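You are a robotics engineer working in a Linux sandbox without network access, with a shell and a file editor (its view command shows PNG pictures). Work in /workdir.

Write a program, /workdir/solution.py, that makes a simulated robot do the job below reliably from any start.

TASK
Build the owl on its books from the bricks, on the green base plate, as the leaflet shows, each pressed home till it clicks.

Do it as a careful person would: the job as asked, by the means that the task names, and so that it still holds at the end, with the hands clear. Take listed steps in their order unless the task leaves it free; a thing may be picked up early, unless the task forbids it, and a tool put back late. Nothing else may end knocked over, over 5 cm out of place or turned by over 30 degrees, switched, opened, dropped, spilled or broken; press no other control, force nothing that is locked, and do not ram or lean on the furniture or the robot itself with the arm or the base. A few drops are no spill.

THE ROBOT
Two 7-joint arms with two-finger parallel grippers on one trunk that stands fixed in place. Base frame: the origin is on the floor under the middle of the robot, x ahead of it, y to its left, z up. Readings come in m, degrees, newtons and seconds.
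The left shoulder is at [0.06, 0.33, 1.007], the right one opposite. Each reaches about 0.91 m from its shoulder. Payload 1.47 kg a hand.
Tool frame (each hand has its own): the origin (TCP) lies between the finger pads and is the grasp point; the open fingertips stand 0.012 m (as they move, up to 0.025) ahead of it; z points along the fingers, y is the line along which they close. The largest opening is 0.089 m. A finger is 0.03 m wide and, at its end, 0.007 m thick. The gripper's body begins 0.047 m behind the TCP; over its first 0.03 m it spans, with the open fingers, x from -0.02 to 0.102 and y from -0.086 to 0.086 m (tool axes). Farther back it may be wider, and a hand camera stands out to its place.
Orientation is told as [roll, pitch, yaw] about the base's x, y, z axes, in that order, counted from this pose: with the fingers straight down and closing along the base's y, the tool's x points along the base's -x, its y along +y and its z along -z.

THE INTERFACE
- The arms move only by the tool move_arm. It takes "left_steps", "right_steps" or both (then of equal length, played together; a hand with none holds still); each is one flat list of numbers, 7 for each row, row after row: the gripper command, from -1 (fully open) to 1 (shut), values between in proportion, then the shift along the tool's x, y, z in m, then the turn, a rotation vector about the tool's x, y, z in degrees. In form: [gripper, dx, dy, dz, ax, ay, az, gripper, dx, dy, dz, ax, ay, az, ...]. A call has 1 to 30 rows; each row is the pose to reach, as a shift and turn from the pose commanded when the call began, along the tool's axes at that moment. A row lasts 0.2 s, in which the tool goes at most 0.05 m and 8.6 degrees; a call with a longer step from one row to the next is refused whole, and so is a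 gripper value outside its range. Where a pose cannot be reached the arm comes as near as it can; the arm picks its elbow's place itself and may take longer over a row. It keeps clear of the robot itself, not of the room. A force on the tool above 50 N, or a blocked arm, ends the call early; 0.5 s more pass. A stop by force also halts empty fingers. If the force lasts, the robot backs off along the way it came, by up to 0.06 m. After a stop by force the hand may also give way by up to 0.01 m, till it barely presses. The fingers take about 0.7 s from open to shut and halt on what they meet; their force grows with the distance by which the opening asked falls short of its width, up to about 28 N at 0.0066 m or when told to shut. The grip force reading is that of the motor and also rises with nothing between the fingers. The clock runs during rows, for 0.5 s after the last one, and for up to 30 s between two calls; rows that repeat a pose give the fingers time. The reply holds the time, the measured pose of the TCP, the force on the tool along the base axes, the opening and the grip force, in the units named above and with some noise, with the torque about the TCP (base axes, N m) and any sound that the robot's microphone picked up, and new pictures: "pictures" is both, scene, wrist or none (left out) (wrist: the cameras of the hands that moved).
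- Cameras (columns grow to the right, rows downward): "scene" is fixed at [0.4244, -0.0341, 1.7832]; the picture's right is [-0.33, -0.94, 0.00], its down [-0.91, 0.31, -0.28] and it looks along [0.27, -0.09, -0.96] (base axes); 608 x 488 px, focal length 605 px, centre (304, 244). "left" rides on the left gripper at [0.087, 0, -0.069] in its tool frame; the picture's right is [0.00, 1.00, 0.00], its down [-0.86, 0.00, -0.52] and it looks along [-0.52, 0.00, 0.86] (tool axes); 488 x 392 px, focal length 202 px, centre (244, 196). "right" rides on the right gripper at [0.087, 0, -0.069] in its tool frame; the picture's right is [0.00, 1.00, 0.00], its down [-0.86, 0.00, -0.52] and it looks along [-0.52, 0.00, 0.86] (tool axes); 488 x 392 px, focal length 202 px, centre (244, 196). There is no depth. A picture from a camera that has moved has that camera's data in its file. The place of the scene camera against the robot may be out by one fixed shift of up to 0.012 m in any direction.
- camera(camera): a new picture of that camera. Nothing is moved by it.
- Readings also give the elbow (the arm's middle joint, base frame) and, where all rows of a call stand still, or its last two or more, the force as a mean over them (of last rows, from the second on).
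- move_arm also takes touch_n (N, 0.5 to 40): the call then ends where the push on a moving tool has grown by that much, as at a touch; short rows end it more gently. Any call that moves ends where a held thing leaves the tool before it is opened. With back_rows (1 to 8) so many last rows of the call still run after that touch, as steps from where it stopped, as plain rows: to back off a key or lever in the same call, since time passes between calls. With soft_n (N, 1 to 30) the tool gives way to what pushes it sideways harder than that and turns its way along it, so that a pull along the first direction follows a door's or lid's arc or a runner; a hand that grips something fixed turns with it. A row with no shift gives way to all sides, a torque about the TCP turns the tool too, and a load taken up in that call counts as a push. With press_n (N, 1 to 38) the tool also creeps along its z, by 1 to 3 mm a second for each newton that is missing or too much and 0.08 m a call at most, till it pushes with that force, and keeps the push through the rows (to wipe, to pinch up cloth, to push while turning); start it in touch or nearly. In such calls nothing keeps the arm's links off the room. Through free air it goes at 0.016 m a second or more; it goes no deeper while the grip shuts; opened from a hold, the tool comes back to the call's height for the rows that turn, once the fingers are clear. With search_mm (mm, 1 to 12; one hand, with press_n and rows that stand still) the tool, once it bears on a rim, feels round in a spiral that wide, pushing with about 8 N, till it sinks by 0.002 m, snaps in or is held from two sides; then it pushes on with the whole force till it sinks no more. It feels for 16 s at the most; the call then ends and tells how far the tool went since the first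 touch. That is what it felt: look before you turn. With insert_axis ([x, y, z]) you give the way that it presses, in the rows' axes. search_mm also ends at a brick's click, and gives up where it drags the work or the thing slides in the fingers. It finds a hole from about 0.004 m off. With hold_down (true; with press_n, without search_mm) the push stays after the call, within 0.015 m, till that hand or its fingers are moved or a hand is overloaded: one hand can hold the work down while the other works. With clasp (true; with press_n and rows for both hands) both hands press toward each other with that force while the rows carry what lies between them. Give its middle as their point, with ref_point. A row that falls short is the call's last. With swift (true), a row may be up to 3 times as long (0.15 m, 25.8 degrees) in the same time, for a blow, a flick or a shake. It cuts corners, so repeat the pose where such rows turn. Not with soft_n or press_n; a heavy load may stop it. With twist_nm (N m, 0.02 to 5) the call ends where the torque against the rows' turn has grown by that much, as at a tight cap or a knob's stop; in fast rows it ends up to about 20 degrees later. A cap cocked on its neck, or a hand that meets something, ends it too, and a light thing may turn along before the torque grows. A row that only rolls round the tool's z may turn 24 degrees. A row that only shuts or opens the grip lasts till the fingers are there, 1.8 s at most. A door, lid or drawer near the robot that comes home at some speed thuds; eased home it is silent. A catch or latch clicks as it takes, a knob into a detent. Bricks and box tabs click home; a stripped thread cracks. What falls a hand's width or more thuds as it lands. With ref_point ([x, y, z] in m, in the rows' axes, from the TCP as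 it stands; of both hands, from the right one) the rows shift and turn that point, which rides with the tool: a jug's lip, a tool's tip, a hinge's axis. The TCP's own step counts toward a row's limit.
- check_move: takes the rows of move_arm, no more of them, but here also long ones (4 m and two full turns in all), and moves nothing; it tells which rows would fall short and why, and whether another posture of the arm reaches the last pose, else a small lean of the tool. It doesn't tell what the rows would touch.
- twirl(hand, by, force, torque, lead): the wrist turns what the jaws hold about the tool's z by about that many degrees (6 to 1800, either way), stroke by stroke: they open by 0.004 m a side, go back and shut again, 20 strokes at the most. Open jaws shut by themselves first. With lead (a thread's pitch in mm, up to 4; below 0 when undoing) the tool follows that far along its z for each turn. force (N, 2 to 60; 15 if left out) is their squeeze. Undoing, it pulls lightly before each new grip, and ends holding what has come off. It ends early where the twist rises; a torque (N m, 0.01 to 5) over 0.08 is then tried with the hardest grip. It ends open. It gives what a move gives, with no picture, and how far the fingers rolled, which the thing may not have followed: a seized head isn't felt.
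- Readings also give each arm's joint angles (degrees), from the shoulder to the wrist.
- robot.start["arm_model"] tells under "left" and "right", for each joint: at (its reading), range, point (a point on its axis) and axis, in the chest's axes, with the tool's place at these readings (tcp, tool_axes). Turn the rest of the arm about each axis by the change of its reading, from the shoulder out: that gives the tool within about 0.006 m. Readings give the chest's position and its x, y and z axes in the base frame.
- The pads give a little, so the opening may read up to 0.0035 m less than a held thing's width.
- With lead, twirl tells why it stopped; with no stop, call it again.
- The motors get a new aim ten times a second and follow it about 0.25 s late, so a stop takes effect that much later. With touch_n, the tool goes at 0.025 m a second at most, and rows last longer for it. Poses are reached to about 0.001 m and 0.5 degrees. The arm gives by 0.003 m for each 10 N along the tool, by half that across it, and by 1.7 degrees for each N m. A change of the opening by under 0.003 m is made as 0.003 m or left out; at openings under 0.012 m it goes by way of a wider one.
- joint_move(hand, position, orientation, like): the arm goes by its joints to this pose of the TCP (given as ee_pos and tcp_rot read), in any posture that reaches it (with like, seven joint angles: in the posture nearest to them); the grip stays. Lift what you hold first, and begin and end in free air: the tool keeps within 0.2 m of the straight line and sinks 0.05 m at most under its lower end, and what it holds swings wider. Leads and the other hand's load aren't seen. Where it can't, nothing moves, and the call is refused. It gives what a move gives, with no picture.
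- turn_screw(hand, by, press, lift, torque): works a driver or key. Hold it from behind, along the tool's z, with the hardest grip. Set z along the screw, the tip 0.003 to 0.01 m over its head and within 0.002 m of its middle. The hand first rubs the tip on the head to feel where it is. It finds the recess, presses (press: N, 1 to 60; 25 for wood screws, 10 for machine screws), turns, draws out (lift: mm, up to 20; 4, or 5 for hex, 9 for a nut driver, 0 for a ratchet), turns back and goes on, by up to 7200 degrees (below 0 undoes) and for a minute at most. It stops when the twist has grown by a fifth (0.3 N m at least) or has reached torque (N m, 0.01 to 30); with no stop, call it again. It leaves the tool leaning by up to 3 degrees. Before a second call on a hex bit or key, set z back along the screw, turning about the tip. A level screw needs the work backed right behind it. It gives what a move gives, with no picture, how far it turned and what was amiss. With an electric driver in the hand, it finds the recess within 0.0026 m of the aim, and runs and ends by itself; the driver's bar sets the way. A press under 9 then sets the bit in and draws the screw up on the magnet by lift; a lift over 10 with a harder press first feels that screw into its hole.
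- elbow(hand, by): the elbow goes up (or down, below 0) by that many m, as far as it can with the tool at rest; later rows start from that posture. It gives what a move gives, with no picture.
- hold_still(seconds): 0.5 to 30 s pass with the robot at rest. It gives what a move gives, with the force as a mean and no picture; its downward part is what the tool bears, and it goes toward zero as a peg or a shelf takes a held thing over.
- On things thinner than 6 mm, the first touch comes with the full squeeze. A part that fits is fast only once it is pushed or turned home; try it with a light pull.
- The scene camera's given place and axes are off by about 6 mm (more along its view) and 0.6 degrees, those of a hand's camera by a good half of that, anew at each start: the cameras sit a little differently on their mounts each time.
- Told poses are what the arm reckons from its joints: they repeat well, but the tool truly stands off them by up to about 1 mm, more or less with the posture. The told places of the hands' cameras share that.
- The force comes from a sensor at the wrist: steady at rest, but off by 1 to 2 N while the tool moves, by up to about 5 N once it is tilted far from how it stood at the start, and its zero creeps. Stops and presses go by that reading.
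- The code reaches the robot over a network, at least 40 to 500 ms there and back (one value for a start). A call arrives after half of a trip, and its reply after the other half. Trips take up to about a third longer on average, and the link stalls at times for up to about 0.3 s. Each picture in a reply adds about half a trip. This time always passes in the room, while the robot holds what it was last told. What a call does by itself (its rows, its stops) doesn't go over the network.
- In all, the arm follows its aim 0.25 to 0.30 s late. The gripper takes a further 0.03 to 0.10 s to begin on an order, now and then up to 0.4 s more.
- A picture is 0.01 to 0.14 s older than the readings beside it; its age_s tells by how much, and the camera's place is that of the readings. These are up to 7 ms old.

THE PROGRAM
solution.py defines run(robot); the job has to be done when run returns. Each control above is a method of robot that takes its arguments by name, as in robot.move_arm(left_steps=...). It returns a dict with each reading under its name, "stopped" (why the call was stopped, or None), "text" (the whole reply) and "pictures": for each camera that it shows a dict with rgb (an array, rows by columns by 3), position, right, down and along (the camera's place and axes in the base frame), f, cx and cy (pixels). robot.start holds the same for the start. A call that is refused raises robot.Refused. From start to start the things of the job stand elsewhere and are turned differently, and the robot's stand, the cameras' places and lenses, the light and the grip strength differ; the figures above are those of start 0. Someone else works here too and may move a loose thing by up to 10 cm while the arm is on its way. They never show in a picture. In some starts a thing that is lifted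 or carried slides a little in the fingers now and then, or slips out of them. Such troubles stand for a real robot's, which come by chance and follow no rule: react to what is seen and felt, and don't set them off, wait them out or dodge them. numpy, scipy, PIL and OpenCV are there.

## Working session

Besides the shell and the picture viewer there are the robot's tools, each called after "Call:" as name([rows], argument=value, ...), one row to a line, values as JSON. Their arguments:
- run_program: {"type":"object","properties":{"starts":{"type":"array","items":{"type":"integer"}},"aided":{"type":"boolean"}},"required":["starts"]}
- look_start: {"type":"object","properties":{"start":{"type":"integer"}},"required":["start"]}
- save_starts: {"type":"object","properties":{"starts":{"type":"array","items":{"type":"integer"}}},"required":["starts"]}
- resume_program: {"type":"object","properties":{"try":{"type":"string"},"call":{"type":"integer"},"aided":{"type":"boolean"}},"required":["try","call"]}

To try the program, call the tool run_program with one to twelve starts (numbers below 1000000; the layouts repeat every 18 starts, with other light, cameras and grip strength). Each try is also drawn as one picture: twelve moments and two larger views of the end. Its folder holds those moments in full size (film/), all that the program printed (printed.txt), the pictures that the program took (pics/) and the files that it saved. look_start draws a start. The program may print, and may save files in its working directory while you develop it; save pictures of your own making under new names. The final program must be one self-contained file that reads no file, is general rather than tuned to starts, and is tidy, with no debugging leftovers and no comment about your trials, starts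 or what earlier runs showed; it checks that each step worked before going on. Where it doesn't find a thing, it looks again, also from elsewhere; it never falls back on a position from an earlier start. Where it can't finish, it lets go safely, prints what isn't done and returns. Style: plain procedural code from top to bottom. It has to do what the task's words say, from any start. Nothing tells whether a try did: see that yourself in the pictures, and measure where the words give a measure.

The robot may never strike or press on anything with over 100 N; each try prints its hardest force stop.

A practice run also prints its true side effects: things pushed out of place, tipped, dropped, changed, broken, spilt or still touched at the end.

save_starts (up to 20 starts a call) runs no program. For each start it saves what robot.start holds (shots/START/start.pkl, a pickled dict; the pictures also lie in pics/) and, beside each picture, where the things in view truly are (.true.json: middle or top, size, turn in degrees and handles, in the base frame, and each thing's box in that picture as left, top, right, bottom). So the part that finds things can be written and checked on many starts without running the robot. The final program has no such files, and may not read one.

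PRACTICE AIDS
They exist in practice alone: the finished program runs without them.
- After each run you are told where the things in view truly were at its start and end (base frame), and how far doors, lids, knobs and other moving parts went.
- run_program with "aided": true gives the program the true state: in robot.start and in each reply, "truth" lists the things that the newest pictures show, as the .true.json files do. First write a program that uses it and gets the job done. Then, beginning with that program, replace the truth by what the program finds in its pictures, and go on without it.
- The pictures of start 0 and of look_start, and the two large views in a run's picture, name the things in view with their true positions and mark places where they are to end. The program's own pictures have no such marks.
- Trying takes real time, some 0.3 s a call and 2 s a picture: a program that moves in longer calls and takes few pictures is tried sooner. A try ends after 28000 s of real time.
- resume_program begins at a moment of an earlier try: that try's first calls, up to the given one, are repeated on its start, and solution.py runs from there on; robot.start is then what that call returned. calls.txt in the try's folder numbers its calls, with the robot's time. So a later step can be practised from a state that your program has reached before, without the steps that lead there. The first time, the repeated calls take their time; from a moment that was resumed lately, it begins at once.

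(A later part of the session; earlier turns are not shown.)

Call:
run_program(starts=[125,126,127,128,129,130,131,132,133,134,135,136])

```text
start 125: the program ran to its end; ended at 1193 s after 527 calls; force stops 0; side effects: none; picture: runs/022_start125/film.png
truly, at the start (base frame, m): green base plate middle [0.491, 0.095, 0.751], turned -72.0 degrees; blue two-by-three brick middle [0.545, -0.161, 0.757], turned 91.0 degrees; blue two-by-three brick middle [0.674, -0.269, 0.757], turned 85.0 degrees; red two-by-four brick middle [0.429, 0.385, 0.757], turned -75.0 degrees; orange one-by-three building plate middle [0.462, 0.247, 0.751], turned -127.0 degrees; brown two-by-two building plate middle [0.484, -0.157, 0.751], turned 141.0 degrees; orange one-by-three building plate middle [0.522, 0.237, 0.751], turned -78.0 degrees; brown two-by-four brick middle [0.604, -0.1, 0.757], turned -85.0 degrees; brown two-by-two brick middle [0.68, -0.169, 0.757], turned -65.0 degrees; white two-by-two brick middle [0.52, -0.282, 0.757], turned 110.0 degrees; brown two-by-two brick middle [0.506, -0.358, 0.757], turned -24.0 degrees; brown two-by-two sloped brick middle [0.553, 0.466, 0.757], turned -127.0 degrees; white two-by-two brick middle [0.54, -0.084, 0.757], turned -88.0 degrees; brown two-by-two sloped brick middle [0.625, 0.199, 0.757], turned -23.0 degrees; orange two-by-three building plate middle [0.65, 0.293, 0.751], turned 77.0 degrees; brown two-by-four building plate middle [0.495, 0.359, 0.751], turned 92.0 degrees
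truly, at the end (base frame, m): green base plate middle [0.484, 0.106, 0.751], turned -72.0 degrees; blue two-by-three brick middle [0.476, 0.128, 0.764], turned 108.0 degrees; blue two-by-three brick middle [0.491, 0.083, 0.764], turned 108.0 degrees; red two-by-four brick middle [0.484, 0.106, 0.783], turned -72.0 degrees; orange one-by-three building plate middle [0.484, 0.08, 0.796], turned -162.0 degrees; orange one-by-three building plate middle [0.469, 0.126, 0.796], turned -162.0 degrees; brown two-by-four brick middle [0.484, 0.106, 0.809], turned -72.0 degrees; brown two-by-two brick middle [0.474, 0.136, 0.828], turned 18.0 degrees; white two-by-two brick middle [0.484, 0.105, 0.847], turned -162.0 degrees; brown two-by-two brick middle [0.494, 0.075, 0.828], turned -162.0 degrees; brown two-by-two sloped brick middle [0.494, 0.075, 0.847], turned -72.0 degrees; white two-by-two brick middle [0.484, 0.106, 0.828], turned -162.0 degrees; brown two-by-two sloped brick middle [0.474, 0.136, 0.847], turned 108.0 degrees; orange two-by-three building plate middle [0.476, 0.103, 0.86], turned 18.0 degrees; brown two-by-four building plate middle [0.484, 0.105, 0.866], turned 108.0 degrees; yellow round brick middle [0.489, 0.09, 0.879], turned -162.0 degrees
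The owl is built.

start 126: the program ran to its end; ended at 1189 s after 528 calls; force stops 0; side effects: none; picture: runs/022_start126/film.png
truly, at the start (base frame, m): green base plate middle [0.718, -0.129, 0.748], turned -165.0 degrees; blue two-by-three brick middle [0.642, -0.232, 0.754], turned -9.0 degrees; blue two-by-three brick middle [0.543, -0.436, 0.754], turned 52.0 degrees; red two-by-four brick middle [0.645, 0.285, 0.754], turned -93.0 degrees; orange one-by-three building plate middle [0.562, 0.166, 0.748], turned -91.0 degrees; brown two-by-two building plate middle [0.685, -0.321, 0.748], turned 91.0 degrees; orange one-by-three building plate middle [0.592, 0.121, 0.748], turned 93.0 degrees; brown two-by-four brick middle [0.75, -0.311, 0.754], turned 3.0 degrees; brown two-by-two brick middle [0.62, -0.498, 0.754], turned 88.0 degrees; white two-by-two brick middle [0.547, -0.343, 0.754], turned -70.0 degrees; brown two-by-two brick middle [0.653, -0.409, 0.754], turned 91.0 degrees; brown two-by-two sloped brick middle [0.7, 0.288, 0.754], turned -5.0 degrees; white two-by-two brick middle [0.703, -0.256, 0.754], turned 120.0 degrees; brown two-by-two sloped brick middle [0.685, 0.117, 0.754], turned 70.0 degrees; orange two-by-three building plate middle [0.742, 0.091, 0.748], turned 90.0 degrees; brown two-by-four building plate middle [0.621, 0.211, 0.748], turned -161.0 degrees
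truly, at the end (base frame, m): green base plate middle [0.612, -0.019, 0.748], turned -149.0 degrees; blue two-by-three brick middle [0.633, -0.007, 0.76], turned 31.0 degrees; blue two-by-three brick middle [0.591, -0.031, 0.76], turned 31.0 degrees; red two-by-four brick middle [0.612, -0.019, 0.78], turned -149.0 degrees; orange one-by-three building plate middle [0.587, -0.024, 0.793], turned -59.0 degrees; brown two-by-four brick middle [0.612, -0.019, 0.805], turned 31.0 degrees; brown two-by-two brick middle [0.585, -0.035, 0.824], turned -149.0 degrees; white two-by-two brick middle [0.612, -0.019, 0.844], turned -59.0 degrees; brown two-by-two brick middle [0.64, -0.003, 0.824], turned 121.0 degrees; brown two-by-two sloped brick middle [0.585, -0.036, 0.844], turned -149.0 degrees; white two-by-two brick middle [0.612, -0.019, 0.824], turned 121.0 degrees; brown two-by-two sloped brick middle [0.64, -0.003, 0.844], turned 31.0 degrees; orange two-by-three building plate middle [0.608, -0.012, 0.857], turned 121.0 degrees; brown two-by-four building plate middle [0.612, -0.019, 0.863], turned -149.0 degrees; yellow round brick middle [0.598, -0.027, 0.876], turned 121.0 degrees; yellow round brick middle [0.626, -0.011, 0.876], turned 121.0 degrees
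The owl is built.

start 127: the program ran to its end; ended at 1177 s after 506 calls; force stops 0; side effects: none; picture: runs/022_start127/film.png
truly, at the start (base frame, m): green base plate middle [0.598, 0.03, 0.754], turned -89.0 degrees; blue two-by-three brick middle [0.532, -0.186, 0.76], turned 87.0 degrees; blue two-by-three brick middle [0.517, -0.38, 0.76], turned -17.0 degrees; red two-by-four brick middle [0.543, 0.397, 0.76], turned -91.0 degrees; orange one-by-three building plate middle [0.525, 0.229, 0.754], turned -121.0 degrees; brown two-by-two building plate middle [0.597, -0.208, 0.754], turned 93.0 degrees; orange one-by-three building plate middle [0.453, 0.274, 0.754], turned 89.0 degrees; brown two-by-four brick middle [0.631, -0.095, 0.76], turned 31.0 degrees; brown two-by-two brick middle [0.466, -0.177, 0.76], turned 92.0 degrees; white two-by-two brick middle [0.517, -0.269, 0.76], turned -90.0 degrees; brown two-by-two brick middle [0.581, -0.324, 0.76], turned -63.0 degrees; brown two-by-two sloped brick middle [0.6, 0.391, 0.76], turned -77.0 degrees; white two-by-two brick middle [0.544, -0.128, 0.76], turned 166.0 degrees; brown two-by-two sloped brick middle [0.583, 0.2, 0.76], turned -121.0 degrees; orange two-by-three building plate middle [0.48, 0.165, 0.754], turned 21.0 degrees; brown two-by-four building plate middle [0.538, 0.299, 0.754], turned -88.0 degrees
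truly, at the end (base frame, m): green base plate middle [0.582, 0.029, 0.754], turned -88.0 degrees; blue two-by-three brick middle [0.581, 0.053, 0.767], turned 92.0 degrees; blue two-by-three brick middle [0.583, 0.005, 0.767], turned 92.0 degrees; red two-by-four brick middle [0.582, 0.029, 0.786], turned 92.0 degrees; orange one-by-three building plate middle [0.573, 0.053, 0.799], turned 2.0 degrees; orange one-by-three building plate middle [0.575, 0.005, 0.799], turned 2.0 degrees; brown two-by-four brick middle [0.582, 0.029, 0.811], turned 92.0 degrees; brown two-by-two brick middle [0.581, 0.061, 0.831], turned -178.0 degrees; white two-by-two brick middle [0.582, 0.029, 0.85], turned 2.0 degrees; brown two-by-two brick middle [0.584, -0.003, 0.831], turned 2.0 degrees; brown two-by-two sloped brick middle [0.584, -0.003, 0.85], turned -88.0 degrees; white two-by-two brick middle [0.582, 0.029, 0.831], turned 92.0 degrees; brown two-by-two sloped brick middle [0.581, 0.061, 0.85], turned 92.0 degrees; orange two-by-three building plate middle [0.574, 0.028, 0.863], turned 3.0 degrees; brown two-by-four building plate middle [0.582, 0.029, 0.869], turned -87.0 degrees; yellow round brick middle [0.583, 0.013, 0.882], turned 3.0 degrees
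The owl is built.

start 128: the program ran to its end; ended at 1287 s after 587 calls; force stops 0; side effects: none; picture: runs/022_start128/film.png
truly, at the start (base frame, m): green base plate middle [0.736, -0.137, 0.749], turned -64.0 degrees; blue two-by-three brick middle [0.669, -0.38, 0.755], turned 86.0 degrees; blue two-by-three brick middle [0.67, -0.564, 0.755], turned 115.0 degrees; red two-by-four brick middle [0.697, 0.203, 0.755], turned -93.0 degrees; orange one-by-three building plate middle [0.763, 0.163, 0.749], turned -47.0 degrees; brown two-by-two building plate middle [0.733, -0.403, 0.749], turned 91.0 degrees; orange one-by-three building plate middle [0.74, 0.056, 0.749], turned 67.0 degrees; brown two-by-four brick middle [0.766, -0.349, 0.755], turned 7.0 degrees; brown two-by-two brick middle [0.614, -0.358, 0.755], turned 76.0 degrees; white two-by-two brick middle [0.804, -0.437, 0.755], turned 139.0 degrees; brown two-by-two brick middle [0.72, -0.466, 0.755], turned 148.0 degrees; brown two-by-two sloped brick middle [0.621, 0.254, 0.755], turned -115.0 degrees; white two-by-two brick middle [0.713, -0.285, 0.755], turned 157.0 degrees; brown two-by-two sloped brick middle [0.794, -0.003, 0.755], turned 175.0 degrees; orange two-by-three building plate middle [0.816, 0.075, 0.749], turned 83.0 degrees; brown two-by-four building plate middle [0.623, 0.157, 0.749], turned -92.0 degrees
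truly, at the end (base frame, m): green base plate middle [0.626, -0.026, 0.749], turned -92.0 degrees; blue two-by-three brick middle [0.627, -0.002, 0.762], turned 88.0 degrees; blue two-by-three brick middle [0.625, -0.05, 0.762], turned -92.0 degrees; red two-by-four brick middle [0.626, -0.026, 0.781], turned -92.0 degrees; orange one-by-three building plate middle [0.617, -0.05, 0.794], turned 178.0 degrees; orange one-by-three building plate middle [0.619, -0.002, 0.794], turned 178.0 degrees; brown two-by-four brick middle [0.626, -0.026, 0.807], turned 88.0 degrees; brown two-by-two brick middle [0.627, 0.006, 0.826], turned 178.0 degrees; white two-by-two brick middle [0.626, -0.026, 0.845], turned -92.0 degrees; brown two-by-two brick middle [0.625, -0.058, 0.826], turned -92.0 degrees; brown two-by-two sloped brick middle [0.625, -0.058, 0.845], turned -92.0 degrees; white two-by-two brick middle [0.626, -0.026, 0.826], turned -92.0 degrees; brown two-by-two sloped brick middle [0.627, 0.006, 0.845], turned 88.0 degrees; orange two-by-three building plate middle [0.618, -0.026, 0.858], turned -2.0 degrees; brown two-by-four building plate middle [0.626, -0.026, 0.89], turned -92.0 degrees; yellow round brick middle [0.626, -0.042, 0.877], turned 88.0 degrees
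The owl is built.

start 129: the program ran to its end; ended at 1263 s after 523 calls; force stops 0; side effects: none; picture: runs/022_start129/film.png
truly, at the start (base frame, m): green base plate middle [0.571, 0.02, 0.753], turned -13.0 degrees; blue two-by-three brick middle [0.615, -0.161, 0.759], turned 72.0 degrees; blue two-by-three brick middle [0.745, -0.297, 0.759], turned 42.0 degrees; red two-by-four brick middle [0.577, 0.317, 0.759], turned 28.0 degrees; orange one-by-three building plate middle [0.424, 0.178, 0.753], turned 37.0 degrees; brown two-by-two building plate middle [0.668, -0.235, 0.753], turned 107.0 degrees; orange one-by-three building plate middle [0.375, 0.375, 0.753], turned -165.0 degrees; brown two-by-four brick middle [0.682, -0.131, 0.759], turned -170.0 degrees; brown two-by-two brick middle [0.559, -0.261, 0.759], turned -2.0 degrees; white two-by-two brick middle [0.668, -0.349, 0.759], turned 44.0 degrees; brown two-by-two brick middle [0.622, -0.398, 0.759], turned 21.0 degrees; brown two-by-two sloped brick middle [0.467, 0.268, 0.759], turned 65.0 degrees; white two-by-two brick middle [0.723, -0.228, 0.759], turned -108.0 degrees; brown two-by-two sloped brick middle [0.514, 0.446, 0.754], turned -164.0 degrees; orange two-by-three building plate middle [0.609, 0.167, 0.753], turned 155.0 degrees; brown two-by-four building plate middle [0.499, 0.157, 0.753], turned 89.0 degrees
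truly, at the end (base frame, m): green base plate middle [0.551, 0.026, 0.753], turned -13.0 degrees; blue two-by-three brick middle [0.527, 0.031, 0.766], turned -13.0 degrees; blue two-by-three brick middle [0.574, 0.021, 0.765], turned -13.0 degrees; red two-by-four brick middle [0.551, 0.026, 0.785], turned -13.0 degrees; orange one-by-three building plate middle [0.526, 0.024, 0.798], turned 77.0 degrees; brown two-by-two building plate middle [0.551, 0.026, 0.797], turned 77.0 degrees; orange one-by-three building plate middle [0.572, 0.013, 0.797], turned -103.0 degrees; brown two-by-four brick middle [0.551, 0.026, 0.81], turned 167.0 degrees; brown two-by-two brick middle [0.52, 0.033, 0.83], turned -13.0 degrees; white two-by-two brick middle [0.551, 0.026, 0.849], turned 77.0 degrees; brown two-by-two brick middle [0.582, 0.019, 0.83], turned -13.0 degrees; brown two-by-two sloped brick middle [0.52, 0.033, 0.849], turned 167.0 degrees; white two-by-two brick middle [0.551, 0.026, 0.83], turned -103.0 degrees; brown two-by-two sloped brick middle [0.582, 0.019, 0.849], turned -13.0 degrees; orange two-by-three building plate middle [0.549, 0.018, 0.861], turned 77.0 degrees; brown two-by-four building plate middle [0.551, 0.026, 0.868], turned 168.0 degrees
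The owl is built.

start 130: the program ran to its end; ended at 1285 s after 543 calls; force stops 0; side effects: none; picture: runs/022_start130/film.png
truly, at the start (base frame, m): green base plate middle [0.681, 0.03, 0.755], turned -116.0 degrees; blue two-by-three brick middle [0.715, -0.215, 0.761], turned 51.0 degrees; blue two-by-three brick middle [0.83, -0.254, 0.761], turned 170.0 degrees; red two-by-four brick middle [0.559, 0.371, 0.761], turned -77.0 degrees; orange one-by-three building plate middle [0.537, 0.122, 0.755], turned -152.0 degrees; brown two-by-two building plate middle [0.822, -0.156, 0.755], turned 149.0 degrees; orange one-by-three building plate middle [0.517, 0.334, 0.755], turned 117.0 degrees; brown two-by-four brick middle [0.777, -0.082, 0.761], turned -144.0 degrees; brown two-by-two brick middle [0.627, -0.204, 0.761], turned 106.0 degrees; white two-by-two brick middle [0.706, -0.285, 0.761], turned 93.0 degrees; brown two-by-two brick middle [0.683, -0.347, 0.761], turned -102.0 degrees; brown two-by-two sloped brick middle [0.499, 0.222, 0.761], turned -78.0 degrees; white two-by-two brick middle [0.692, -0.132, 0.761], turned 124.0 degrees; brown two-by-two sloped brick middle [0.608, 0.189, 0.761], turned -15.0 degrees; orange two-by-three building plate middle [0.683, 0.249, 0.755], turned -96.0 degrees; brown two-by-four building plate middle [0.578, 0.275, 0.755], turned -74.0 degrees
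truly, at the end (base frame, m): green base plate middle [0.62, -0.02, 0.755], turned -119.0 degrees; blue two-by-three brick middle [0.632, 0.001, 0.767], turned 61.0 degrees; blue two-by-three brick middle [0.608, -0.041, 0.767], turned -119.0 degrees; red two-by-four brick middle [0.62, -0.02, 0.787], turned -119.0 degrees; brown two-by-two building plate middle [0.62, -0.02, 0.799], turned -29.0 degrees; orange one-by-three building plate middle [0.601, -0.037, 0.799], turned -29.0 degrees; brown two-by-four brick middle [0.62, -0.02, 0.812], turned -119.0 degrees; brown two-by-two brick middle [0.636, 0.008, 0.831], turned 151.0 degrees; white two-by-two brick middle [0.62, -0.02, 0.851], turned 151.0 degrees; brown two-by-two brick middle [0.604, -0.048, 0.831], turned -29.0 degrees; brown two-by-two sloped brick middle [0.604, -0.048, 0.851], turned -119.0 degrees; white two-by-two brick middle [0.62, -0.02, 0.831], turned 151.0 degrees; brown two-by-two sloped brick middle [0.635, 0.008, 0.851], turned 61.0 degrees; orange two-by-three building plate middle [0.613, -0.016, 0.863], turned 151.0 degrees; brown two-by-four building plate middle [0.62, -0.02, 0.87], turned -119.0 degrees; yellow round brick middle [0.612, -0.034, 0.883], turned 151.0 degrees
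The owl is built.

start 131: the program ran to its end; ended at 1271 s after 555 calls; force stops 0; side effects: none; picture: runs/022_start131/film.png
truly, at the start (base frame, m): green base plate middle [0.548, 0.079, 0.741], turned 35.0 degrees; blue two-by-three brick middle [0.471, -0.145, 0.747], turned 75.0 degrees; blue two-by-three brick middle [0.384, -0.169, 0.747], turned -56.0 degrees; red two-by-four brick middle [0.641, 0.417, 0.747], turned 79.0 degrees; orange one-by-three building plate middle [0.707, 0.309, 0.741], turned 129.0 degrees; brown two-by-two building plate middle [0.585, -0.197, 0.741], turned 9.0 degrees; orange one-by-three building plate middle [0.521, 0.403, 0.741], turned -105.0 degrees; brown two-by-four brick middle [0.55, -0.082, 0.747], turned -101.0 degrees; brown two-by-two brick middle [0.4, -0.057, 0.747], turned 63.0 degrees; white two-by-two brick middle [0.438, -0.227, 0.747], turned -89.0 degrees; brown two-by-two brick middle [0.372, -0.288, 0.747], turned -166.0 degrees; brown two-by-two sloped brick middle [0.705, 0.43, 0.747], turned -26.0 degrees; white two-by-two brick middle [0.487, -0.071, 0.747], turned -104.0 degrees; brown two-by-two sloped brick middle [0.593, 0.216, 0.747], turned -32.0 degrees; orange two-by-three building plate middle [0.647, 0.175, 0.741], turned 149.0 degrees; brown two-by-four building plate middle [0.49, 0.32, 0.741], turned 65.0 degrees
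truly, at the end (base frame, m): green base plate middle [0.534, 0.082, 0.741], turned 35.0 degrees; blue two-by-three brick middle [0.554, 0.096, 0.753], turned 35.0 degrees; blue two-by-three brick middle [0.514, 0.068, 0.753], turned -145.0 degrees; red two-by-four brick middle [0.534, 0.082, 0.773], turned 35.0 degrees; orange one-by-three building plate middle [0.549, 0.102, 0.786], turned 125.0 degrees; orange one-by-three building plate middle [0.51, 0.075, 0.786], turned -55.0 degrees; brown two-by-four brick middle [0.534, 0.082, 0.798], turned -145.0 degrees; brown two-by-two brick middle [0.56, 0.1, 0.818], turned 125.0 degrees; white two-by-two brick middle [0.534, 0.082, 0.837], turned -55.0 degrees; brown two-by-two brick middle [0.508, 0.063, 0.817], turned -145.0 degrees; brown two-by-two sloped brick middle [0.508, 0.063, 0.837], turned -145.0 degrees; white two-by-two brick middle [0.534, 0.082, 0.817], turned -145.0 degrees; brown two-by-two sloped brick middle [0.56, 0.1, 0.837], turned 35.0 degrees; orange two-by-three building plate middle [0.53, 0.088, 0.85], turned 125.0 degrees; brown two-by-four building plate middle [0.534, 0.081, 0.882], turned 35.0 degrees; yellow round brick middle [0.521, 0.072, 0.869], turned -145.0 degrees
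The owl is built.

start 132: the program ran to its end; ended at 1290 s after 552 calls; force stops 0; side effects: none; picture: runs/022_start132/film.png
truly, at the start (base frame, m): green base plate middle [0.655, -0.076, 0.754], turned -13.0 degrees; blue two-by-three brick middle [0.63, -0.335, 0.76], turned -171.0 degrees; blue two-by-three brick middle [0.629, -0.457, 0.76], turned -96.0 degrees; red two-by-four brick middle [0.662, 0.282, 0.76], turned 69.0 degrees; orange one-by-three building plate middle [0.709, 0.358, 0.749], turned 160.0 degrees; brown two-by-two building plate middle [0.641, -0.24, 0.754], turned 100.0 degrees; orange one-by-three building plate middle [0.792, 0.105, 0.754], turned -107.0 degrees; brown two-by-four brick middle [0.766, -0.336, 0.76], turned -107.0 degrees; brown two-by-two brick middle [0.572, -0.301, 0.76], turned 89.0 degrees; white two-by-two brick middle [0.565, -0.488, 0.76], turned -12.0 degrees; brown two-by-two brick middle [0.686, -0.424, 0.76], turned 89.0 degrees; brown two-by-two sloped brick middle [0.744, 0.281, 0.76], turned -91.0 degrees; white two-by-two brick middle [0.752, -0.24, 0.76], turned 67.0 degrees; brown two-by-two sloped brick middle [0.636, 0.081, 0.76], turned -24.0 degrees; orange two-by-three building plate middle [0.733, 0.109, 0.754], turned 89.0 degrees; brown two-by-four building plate middle [0.656, 0.179, 0.754], turned -113.0 degrees
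truly, at the end (base frame, m): green base plate middle [0.619, -0.02, 0.754], turned -1.0 degrees; blue two-by-three brick middle [0.595, -0.02, 0.766], turned 179.0 degrees; blue two-by-three brick middle [0.643, -0.021, 0.767], turned -1.0 degrees; red two-by-four brick middle [0.619, -0.021, 0.786], turned -1.0 degrees; orange one-by-three building plate middle [0.643, -0.029, 0.798], turned -91.0 degrees; orange one-by-three building plate middle [0.595, -0.028, 0.798], turned -91.0 degrees; brown two-by-two brick middle [0.587, -0.02, 0.831], turned 89.0 degrees; brown two-by-two sloped brick middle [0.651, -0.021, 0.85], turned -1.0 degrees; brown two-by-two sloped brick middle [0.587, -0.02, 0.85], turned 179.0 degrees; orange two-by-three building plate middle [0.619, -0.029, 0.862], turned 89.0 degrees; brown two-by-four building plate middle [0.619, -0.021, 0.869], turned 179.0 degrees; yellow round brick middle [0.635, -0.021, 0.882], turned 179.0 degrees; brown two-by-four building plate middle [0.619, -0.021, 0.895], turned 179.0 degrees; brown round brick middle [0.595, -0.029, 0.907], turned -160.0 degrees; brown round brick middle [0.643, -0.03, 0.907], turned -12.0 degrees
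The owl is built.

start 133: the program ran to its end; ended at 1487 s after 590 calls; force stops 0; side effects: none; picture: runs/022_start133/film.png
truly, at the start (base frame, m): green base plate middle [0.692, -0.117, 0.753], turned 61.0 degrees; blue two-by-three brick middle [0.621, -0.316, 0.759], turned 76.0 degrees; blue two-by-three brick middle [0.66, -0.508, 0.759], turned -153.0 degrees; red two-by-four brick middle [0.851, 0.258, 0.759], turned 149.0 degrees; orange one-by-three building plate middle [0.611, 0.105, 0.753], turned -95.0 degrees; brown two-by-two building plate middle [0.709, -0.282, 0.753], turned -47.0 degrees; orange one-by-three building plate middle [0.843, 0.139, 0.753], turned -101.0 degrees; brown two-by-four brick middle [0.733, -0.363, 0.759], turned -91.0 degrees; brown two-by-two brick middle [0.543, -0.28, 0.759], turned 29.0 degrees; white two-by-two brick middle [0.517, -0.483, 0.759], turned 20.0 degrees; brown two-by-two brick middle [0.633, -0.405, 0.759], turned -106.0 degrees; brown two-by-two sloped brick middle [0.674, 0.27, 0.759], turned 176.0 degrees; white two-by-two brick middle [0.648, -0.226, 0.759], turned 141.0 degrees; brown two-by-two sloped brick middle [0.703, 0.084, 0.759], turned -100.0 degrees; orange two-by-three building plate middle [0.784, 0.056, 0.753], turned -2.0 degrees; brown two-by-four building plate middle [0.727, 0.18, 0.753], turned -8.0 degrees
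truly, at the end (base frame, m): green base plate middle [0.631, -0.034, 0.753], turned 71.0 degrees; blue two-by-three brick middle [0.638, -0.011, 0.766], turned 71.0 degrees; blue two-by-three brick middle [0.623, -0.057, 0.766], turned -109.0 degrees; red two-by-four brick middle [0.631, -0.034, 0.785], turned 71.0 degrees; orange one-by-three building plate middle [0.631, -0.009, 0.798], turned -19.0 degrees; orange one-by-three building plate middle [0.615, -0.054, 0.798], turned -19.0 degrees; brown two-by-four brick middle [0.631, -0.034, 0.81], turned 71.0 degrees; brown two-by-two brick middle [0.641, -0.004, 0.83], turned 72.0 degrees; white two-by-two brick middle [0.631, -0.034, 0.849], turned 162.0 degrees; brown two-by-two brick middle [0.62, -0.065, 0.83], turned -19.0 degrees; brown two-by-two sloped brick middle [0.62, -0.065, 0.849], turned -109.0 degrees; white two-by-two brick middle [0.631, -0.034, 0.83], turned 162.0 degrees; brown two-by-two sloped brick middle [0.641, -0.004, 0.849], turned 71.0 degrees; orange two-by-three building plate middle [0.623, -0.032, 0.862], turned 162.0 degrees; brown two-by-four building plate middle [0.631, -0.034, 0.868], turned 72.0 degrees; yellow round brick middle [0.626, -0.05, 0.881], turned 72.0 degrees
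The owl is built.

start 134: the program ran to its end; ended at 1247 s after 550 calls; force stops 0; side effects: none; picture: runs/022_start134/film.png
truly, at the start (base frame, m): green base plate middle [0.738, -0.083, 0.754], turned 93.0 degrees; blue two-by-three brick middle [0.62, -0.304, 0.76], turned 80.0 degrees; blue two-by-three brick middle [0.596, -0.484, 0.76], turned -150.0 degrees; red two-by-four brick middle [0.607, 0.042, 0.76], turned 112.0 degrees; orange one-by-three building plate middle [0.639, 0.342, 0.754], turned -4.0 degrees; brown two-by-two building plate middle [0.554, -0.266, 0.754], turned -111.0 degrees; orange one-by-three building plate middle [0.809, 0.137, 0.754], turned -164.0 degrees; brown two-by-four brick middle [0.69, -0.256, 0.76], turned -96.0 degrees; brown two-by-two brick middle [0.558, -0.21, 0.76], turned 158.0 degrees; white two-by-two brick middle [0.698, -0.356, 0.76], turned 18.0 degrees; brown two-by-two brick middle [0.671, -0.446, 0.76], turned 60.0 degrees; brown two-by-two sloped brick middle [0.769, 0.282, 0.76], turned -95.0 degrees; white two-by-two brick middle [0.62, -0.213, 0.76], turned -164.0 degrees; brown two-by-two sloped brick middle [0.692, 0.276, 0.76], turned 102.0 degrees; orange two-by-three building plate middle [0.77, 0.079, 0.754], turned 35.0 degrees; brown two-by-four building plate middle [0.686, 0.178, 0.754], turned -95.0 degrees
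truly, at the end (base frame, m): green base plate middle [0.613, 0.0, 0.754], turned 93.0 degrees; blue two-by-three brick middle [0.612, 0.024, 0.767], turned 93.0 degrees; blue two-by-three brick middle [0.614, -0.024, 0.767], turned -87.0 degrees; orange one-by-three building plate middle [0.606, -0.025, 0.799], turned -177.0 degrees; orange one-by-three building plate middle [0.604, 0.023, 0.799], turned 3.0 degrees; brown two-by-two brick middle [0.612, 0.032, 0.831], turned -87.0 degrees; brown two-by-two sloped brick middle [0.615, -0.032, 0.85], turned -87.0 degrees; brown two-by-two sloped brick middle [0.612, 0.032, 0.85], turned 93.0 degrees; orange two-by-three building plate middle [0.605, -0.001, 0.863], turned 3.0 degrees; brown two-by-four building plate middle [0.613, 0.0, 0.869], turned -87.0 degrees; brown two-by-four building plate middle [0.613, -0.001, 0.895], turned 93.0 degrees; brown round brick middle [0.604, 0.023, 0.908], turned -97.0 degrees; brown round brick middle [0.607, -0.025, 0.908], turned 113.0 degrees
The owl is built.

start 135: the program ran to its end; ended at 1156 s after 529 calls; force stops 0; side effects: none; picture: runs/022_start135/film.png
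truly, at the start (base frame, m): green base plate middle [0.604, 0.032, 0.756], turned 159.0 degrees; blue two-by-three brick middle [0.672, -0.179, 0.762], turned -54.0 degrees; blue two-by-three brick middle [0.694, -0.356, 0.762], turned 11.0 degrees; red two-by-four brick middle [0.626, 0.437, 0.762], turned 9.0 degrees; orange one-by-three building plate middle [0.702, 0.394, 0.756], turned -87.0 degrees; brown two-by-two building plate middle [0.747, -0.166, 0.756], turned -99.0 degrees; orange one-by-three building plate middle [0.523, 0.375, 0.756], turned 126.0 degrees; brown two-by-four brick middle [0.74, -0.096, 0.762], turned 118.0 degrees; brown two-by-two brick middle [0.583, -0.176, 0.762], turned 98.0 degrees; white two-by-two brick middle [0.77, -0.286, 0.762], turned -53.0 degrees; brown two-by-two brick middle [0.609, -0.366, 0.762], turned -155.0 degrees; brown two-by-two sloped brick middle [0.687, 0.271, 0.762], turned 151.0 degrees; white two-by-two brick middle [0.642, -0.102, 0.762], turned -86.0 degrees; brown two-by-two sloped brick middle [0.578, 0.288, 0.762], turned -114.0 degrees; orange two-by-three building plate middle [0.723, 0.17, 0.756], turned -72.0 degrees; brown two-by-four building plate middle [0.548, 0.193, 0.756], turned 167.0 degrees
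truly, at the end (base frame, m): green base plate middle [0.599, 0.037, 0.756], turned 160.0 degrees; blue two-by-three brick middle [0.577, 0.045, 0.768], turned -20.0 degrees; blue two-by-three brick middle [0.622, 0.028, 0.768], turned -20.0 degrees; red two-by-four brick middle [0.599, 0.037, 0.788], turned -20.0 degrees; orange one-by-three building plate middle [0.619, 0.021, 0.8], turned -110.0 degrees; orange one-by-three building plate middle [0.574, 0.037, 0.801], turned -110.0 degrees; brown two-by-two brick middle [0.629, 0.026, 0.833], turned -110.0 degrees; brown two-by-two sloped brick middle [0.569, 0.048, 0.852], turned 160.0 degrees; brown two-by-two sloped brick middle [0.629, 0.026, 0.852], turned -20.0 degrees; orange two-by-three building plate middle [0.597, 0.029, 0.865], turned -110.0 degrees; brown two-by-four building plate middle [0.599, 0.037, 0.871], turned 160.0 degrees; yellow round brick middle [0.614, 0.031, 0.884], turned -20.0 degrees; brown two-by-four building plate middle [0.599, 0.037, 0.897], turned 160.0 degrees; brown round brick middle [0.619, 0.021, 0.909], turned 131.0 degrees; brown round brick middle [0.574, 0.037, 0.909], turned 76.0 degrees
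The owl is built.

start 136: the program ran to its end; ended at 1199 s after 538 calls; force stops 0; side effects: none; picture: runs/022_start136/film.png
truly, at the start (base frame, m): green base plate middle [0.631, 0.105, 0.746], turned -21.0 degrees; blue two-by-three brick middle [0.622, -0.108, 0.752], turned 89.0 degrees; blue two-by-three brick middle [0.831, -0.202, 0.752], turned -107.0 degrees; red two-by-four brick middle [0.421, 0.473, 0.747], turned -143.0 degrees; orange one-by-three building plate middle [0.697, 0.334, 0.746], turned -9.0 degrees; brown two-by-two building plate middle [0.749, -0.155, 0.746], turned -142.0 degrees; orange one-by-three building plate middle [0.556, 0.262, 0.746], turned 10.0 degrees; brown two-by-four brick middle [0.743, -0.059, 0.752], turned -45.0 degrees; brown two-by-two brick middle [0.622, -0.165, 0.752], turned 106.0 degrees; white two-by-two brick middle [0.766, -0.21, 0.752], turned -147.0 degrees; brown two-by-two brick middle [0.721, -0.307, 0.752], turned 134.0 degrees; brown two-by-two sloped brick middle [0.603, 0.46, 0.752], turned 45.0 degrees; white two-by-two brick middle [0.678, -0.068, 0.752], turned -63.0 degrees; brown two-by-two sloped brick middle [0.724, 0.284, 0.752], turned -46.0 degrees; orange two-by-three building plate middle [0.618, 0.295, 0.746], turned -24.0 degrees; brown two-by-four building plate middle [0.594, 0.217, 0.746], turned 8.0 degrees
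truly, at the end (base frame, m): green base plate middle [0.6, 0.058, 0.746], turned -51.0 degrees; blue two-by-three brick middle [0.585, 0.077, 0.759], turned -51.0 degrees; blue two-by-three brick middle [0.615, 0.04, 0.759], turned -51.0 degrees; red two-by-four brick middle [0.6, 0.058, 0.778], turned -51.0 degrees; orange one-by-three building plate middle [0.609, 0.035, 0.791], turned 39.0 degrees; orange one-by-three building plate middle [0.579, 0.072, 0.791], turned -141.0 degrees; brown two-by-two brick middle [0.621, 0.034, 0.823], turned 39.0 degrees; brown two-by-two sloped brick middle [0.621, 0.034, 0.842], turned -51.0 degrees; brown two-by-two sloped brick middle [0.58, 0.083, 0.842], turned 129.0 degrees; orange two-by-three building plate middle [0.594, 0.053, 0.855], turned -140.0 degrees; brown two-by-four building plate middle [0.601, 0.058, 0.861], turned -50.0 degrees; yellow round brick middle [0.611, 0.046, 0.874], turned -140.0 degrees; brown two-by-four building plate middle [0.601, 0.058, 0.887], turned -50.0 degrees; brown round brick middle [0.61, 0.035, 0.899], turned -138.0 degrees; brown round brick middle [0.579, 0.072, 0.9], turned -117.0 degrees
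The owl is built.
```

```bash
cd /workdir; cmp solution.py runs/022_start125/solution.py && echo same; ls runs/022_start125 runs/022_start125/film; ls runs/022_start125/pics | tail -4; python -c "
from PIL import Image
print(Image.open('runs/022_start125/film.png').size)"
```

```text
same
runs/022_start125:
calls.txt
film
film.png
pics
printed.txt
solution.py

runs/022_start125/film:
00_0s.png
01_29s.png
02_96s.png
03_144s.png
04_216s.png
05_297s.png
06_369s.png
07_513s.png
08_711s.png
09_877s.png
10_1029s.png
11_1193s.png
548_left.json
548_left.png
554_left.json
554_left.png
(1280, 1000)
```

View /workdir/runs/022_start125/film.png

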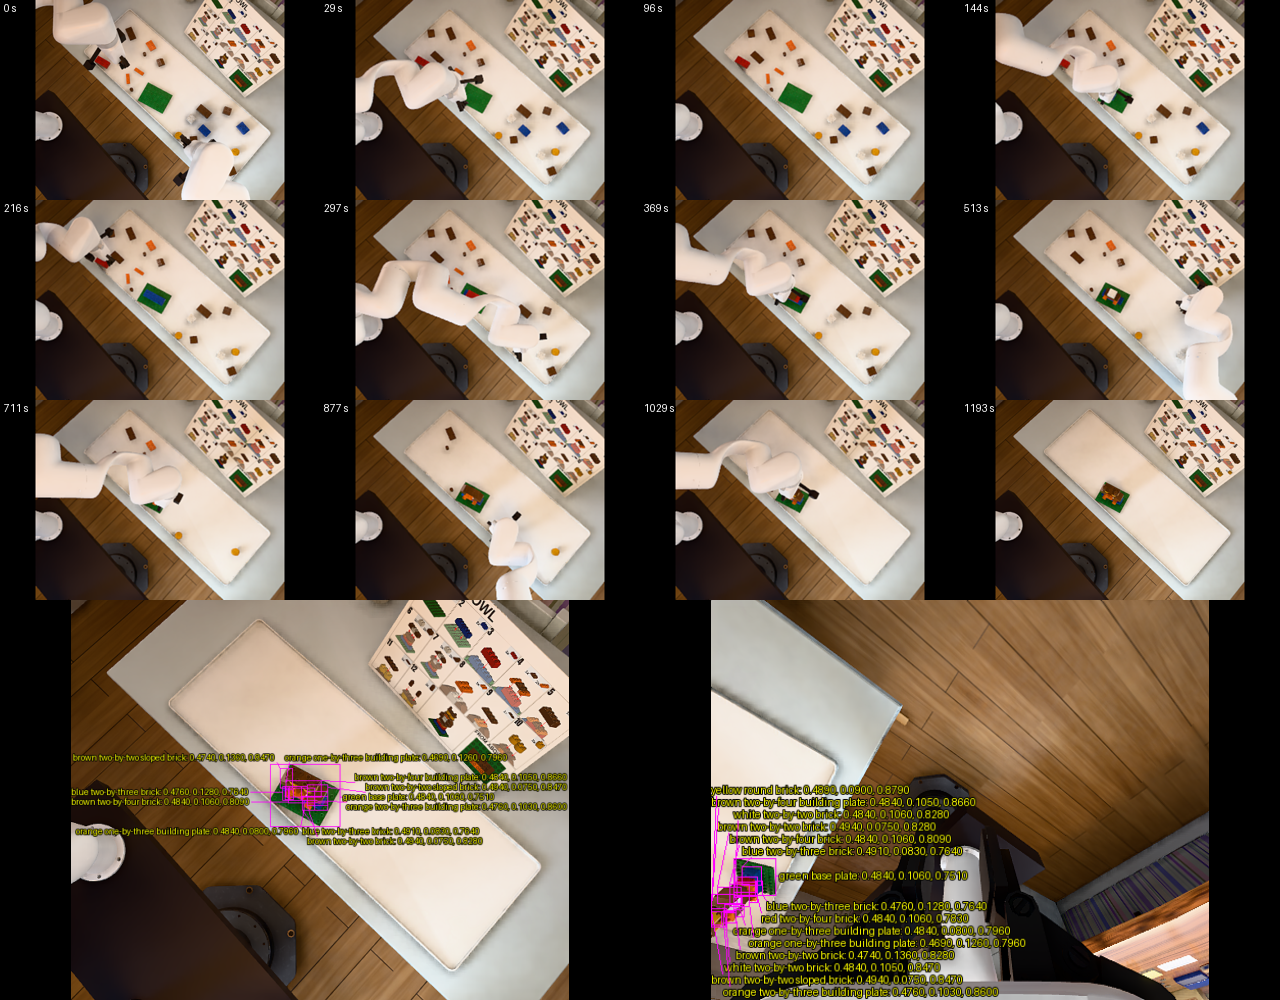

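```bash
cd /workdir && cat > tmp/ends.py <<'EOF'
import sys,glob,cv2,numpy as np
ims=[]
for d in sorted(glob.glob(f'runs/{sys.argv[1]}_start*')):
    im=cv2.imread(sorted(glob.glob(d+'/film/*.png'))[-1])
    h=cv2.cvtColor(im,cv2.COLOR_BGR2HSV)
    g=((h[...,0]>40)&(h[...,0]<85)&(h[...,1]>110)&(h[...,2]>25)).astype('u1')
    n,lab,st,c=cv2.connectedComponentsWithStats(cv2.dilate(g,np.ones((9,9),'u1')))
    big=[i for i in range(1,n) if st[i,4]>500]
    i=min(big,key=lambda i:np.hypot(*(c[i]-[im.shape[1]/2,im.shape[0]/2+15])))
    x,y=c[i].astype(int)
    crop=cv2.resize(cv2.getRectSubPix(im,(80,80),(float(x),float(y-5))),(250,250),interpolation=cv2.INTER_CUBIC)
    crop=(255*(crop/255.)**0.7).astype('u1')
    whole=cv2.resize(im[:,70:570],(312,250),interpolation=cv2.INTER_AREA)
    t=np.hstack([whole,crop]); cv2.putText(t,d.split('start')[1],(5,22),0,0.7,(255,0,255),2); ims.append(t)
while len(ims)%3: ims.append(ims[0]*0)
cv2.imwrite('tmp/ends.png',np.vstack([np.hstack(ims[i:i+3]) for i in range(0,len(ims),3)]))
EOF
python tmp/ends.py 022; for d in runs/022_start*; do echo $d $(ls $d/pics/*.png | wc -l); done
```

```text
runs/022_start125 55
runs/022_start126 58
runs/022_start127 52
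runs/022_start128 58
runs/022_start129 55
runs/022_start130 59
runs/022_start131 59
runs/022_start132 59
runs/022_start133 62
runs/022_start134 58
runs/022_start135 57
runs/022_start136 56
```

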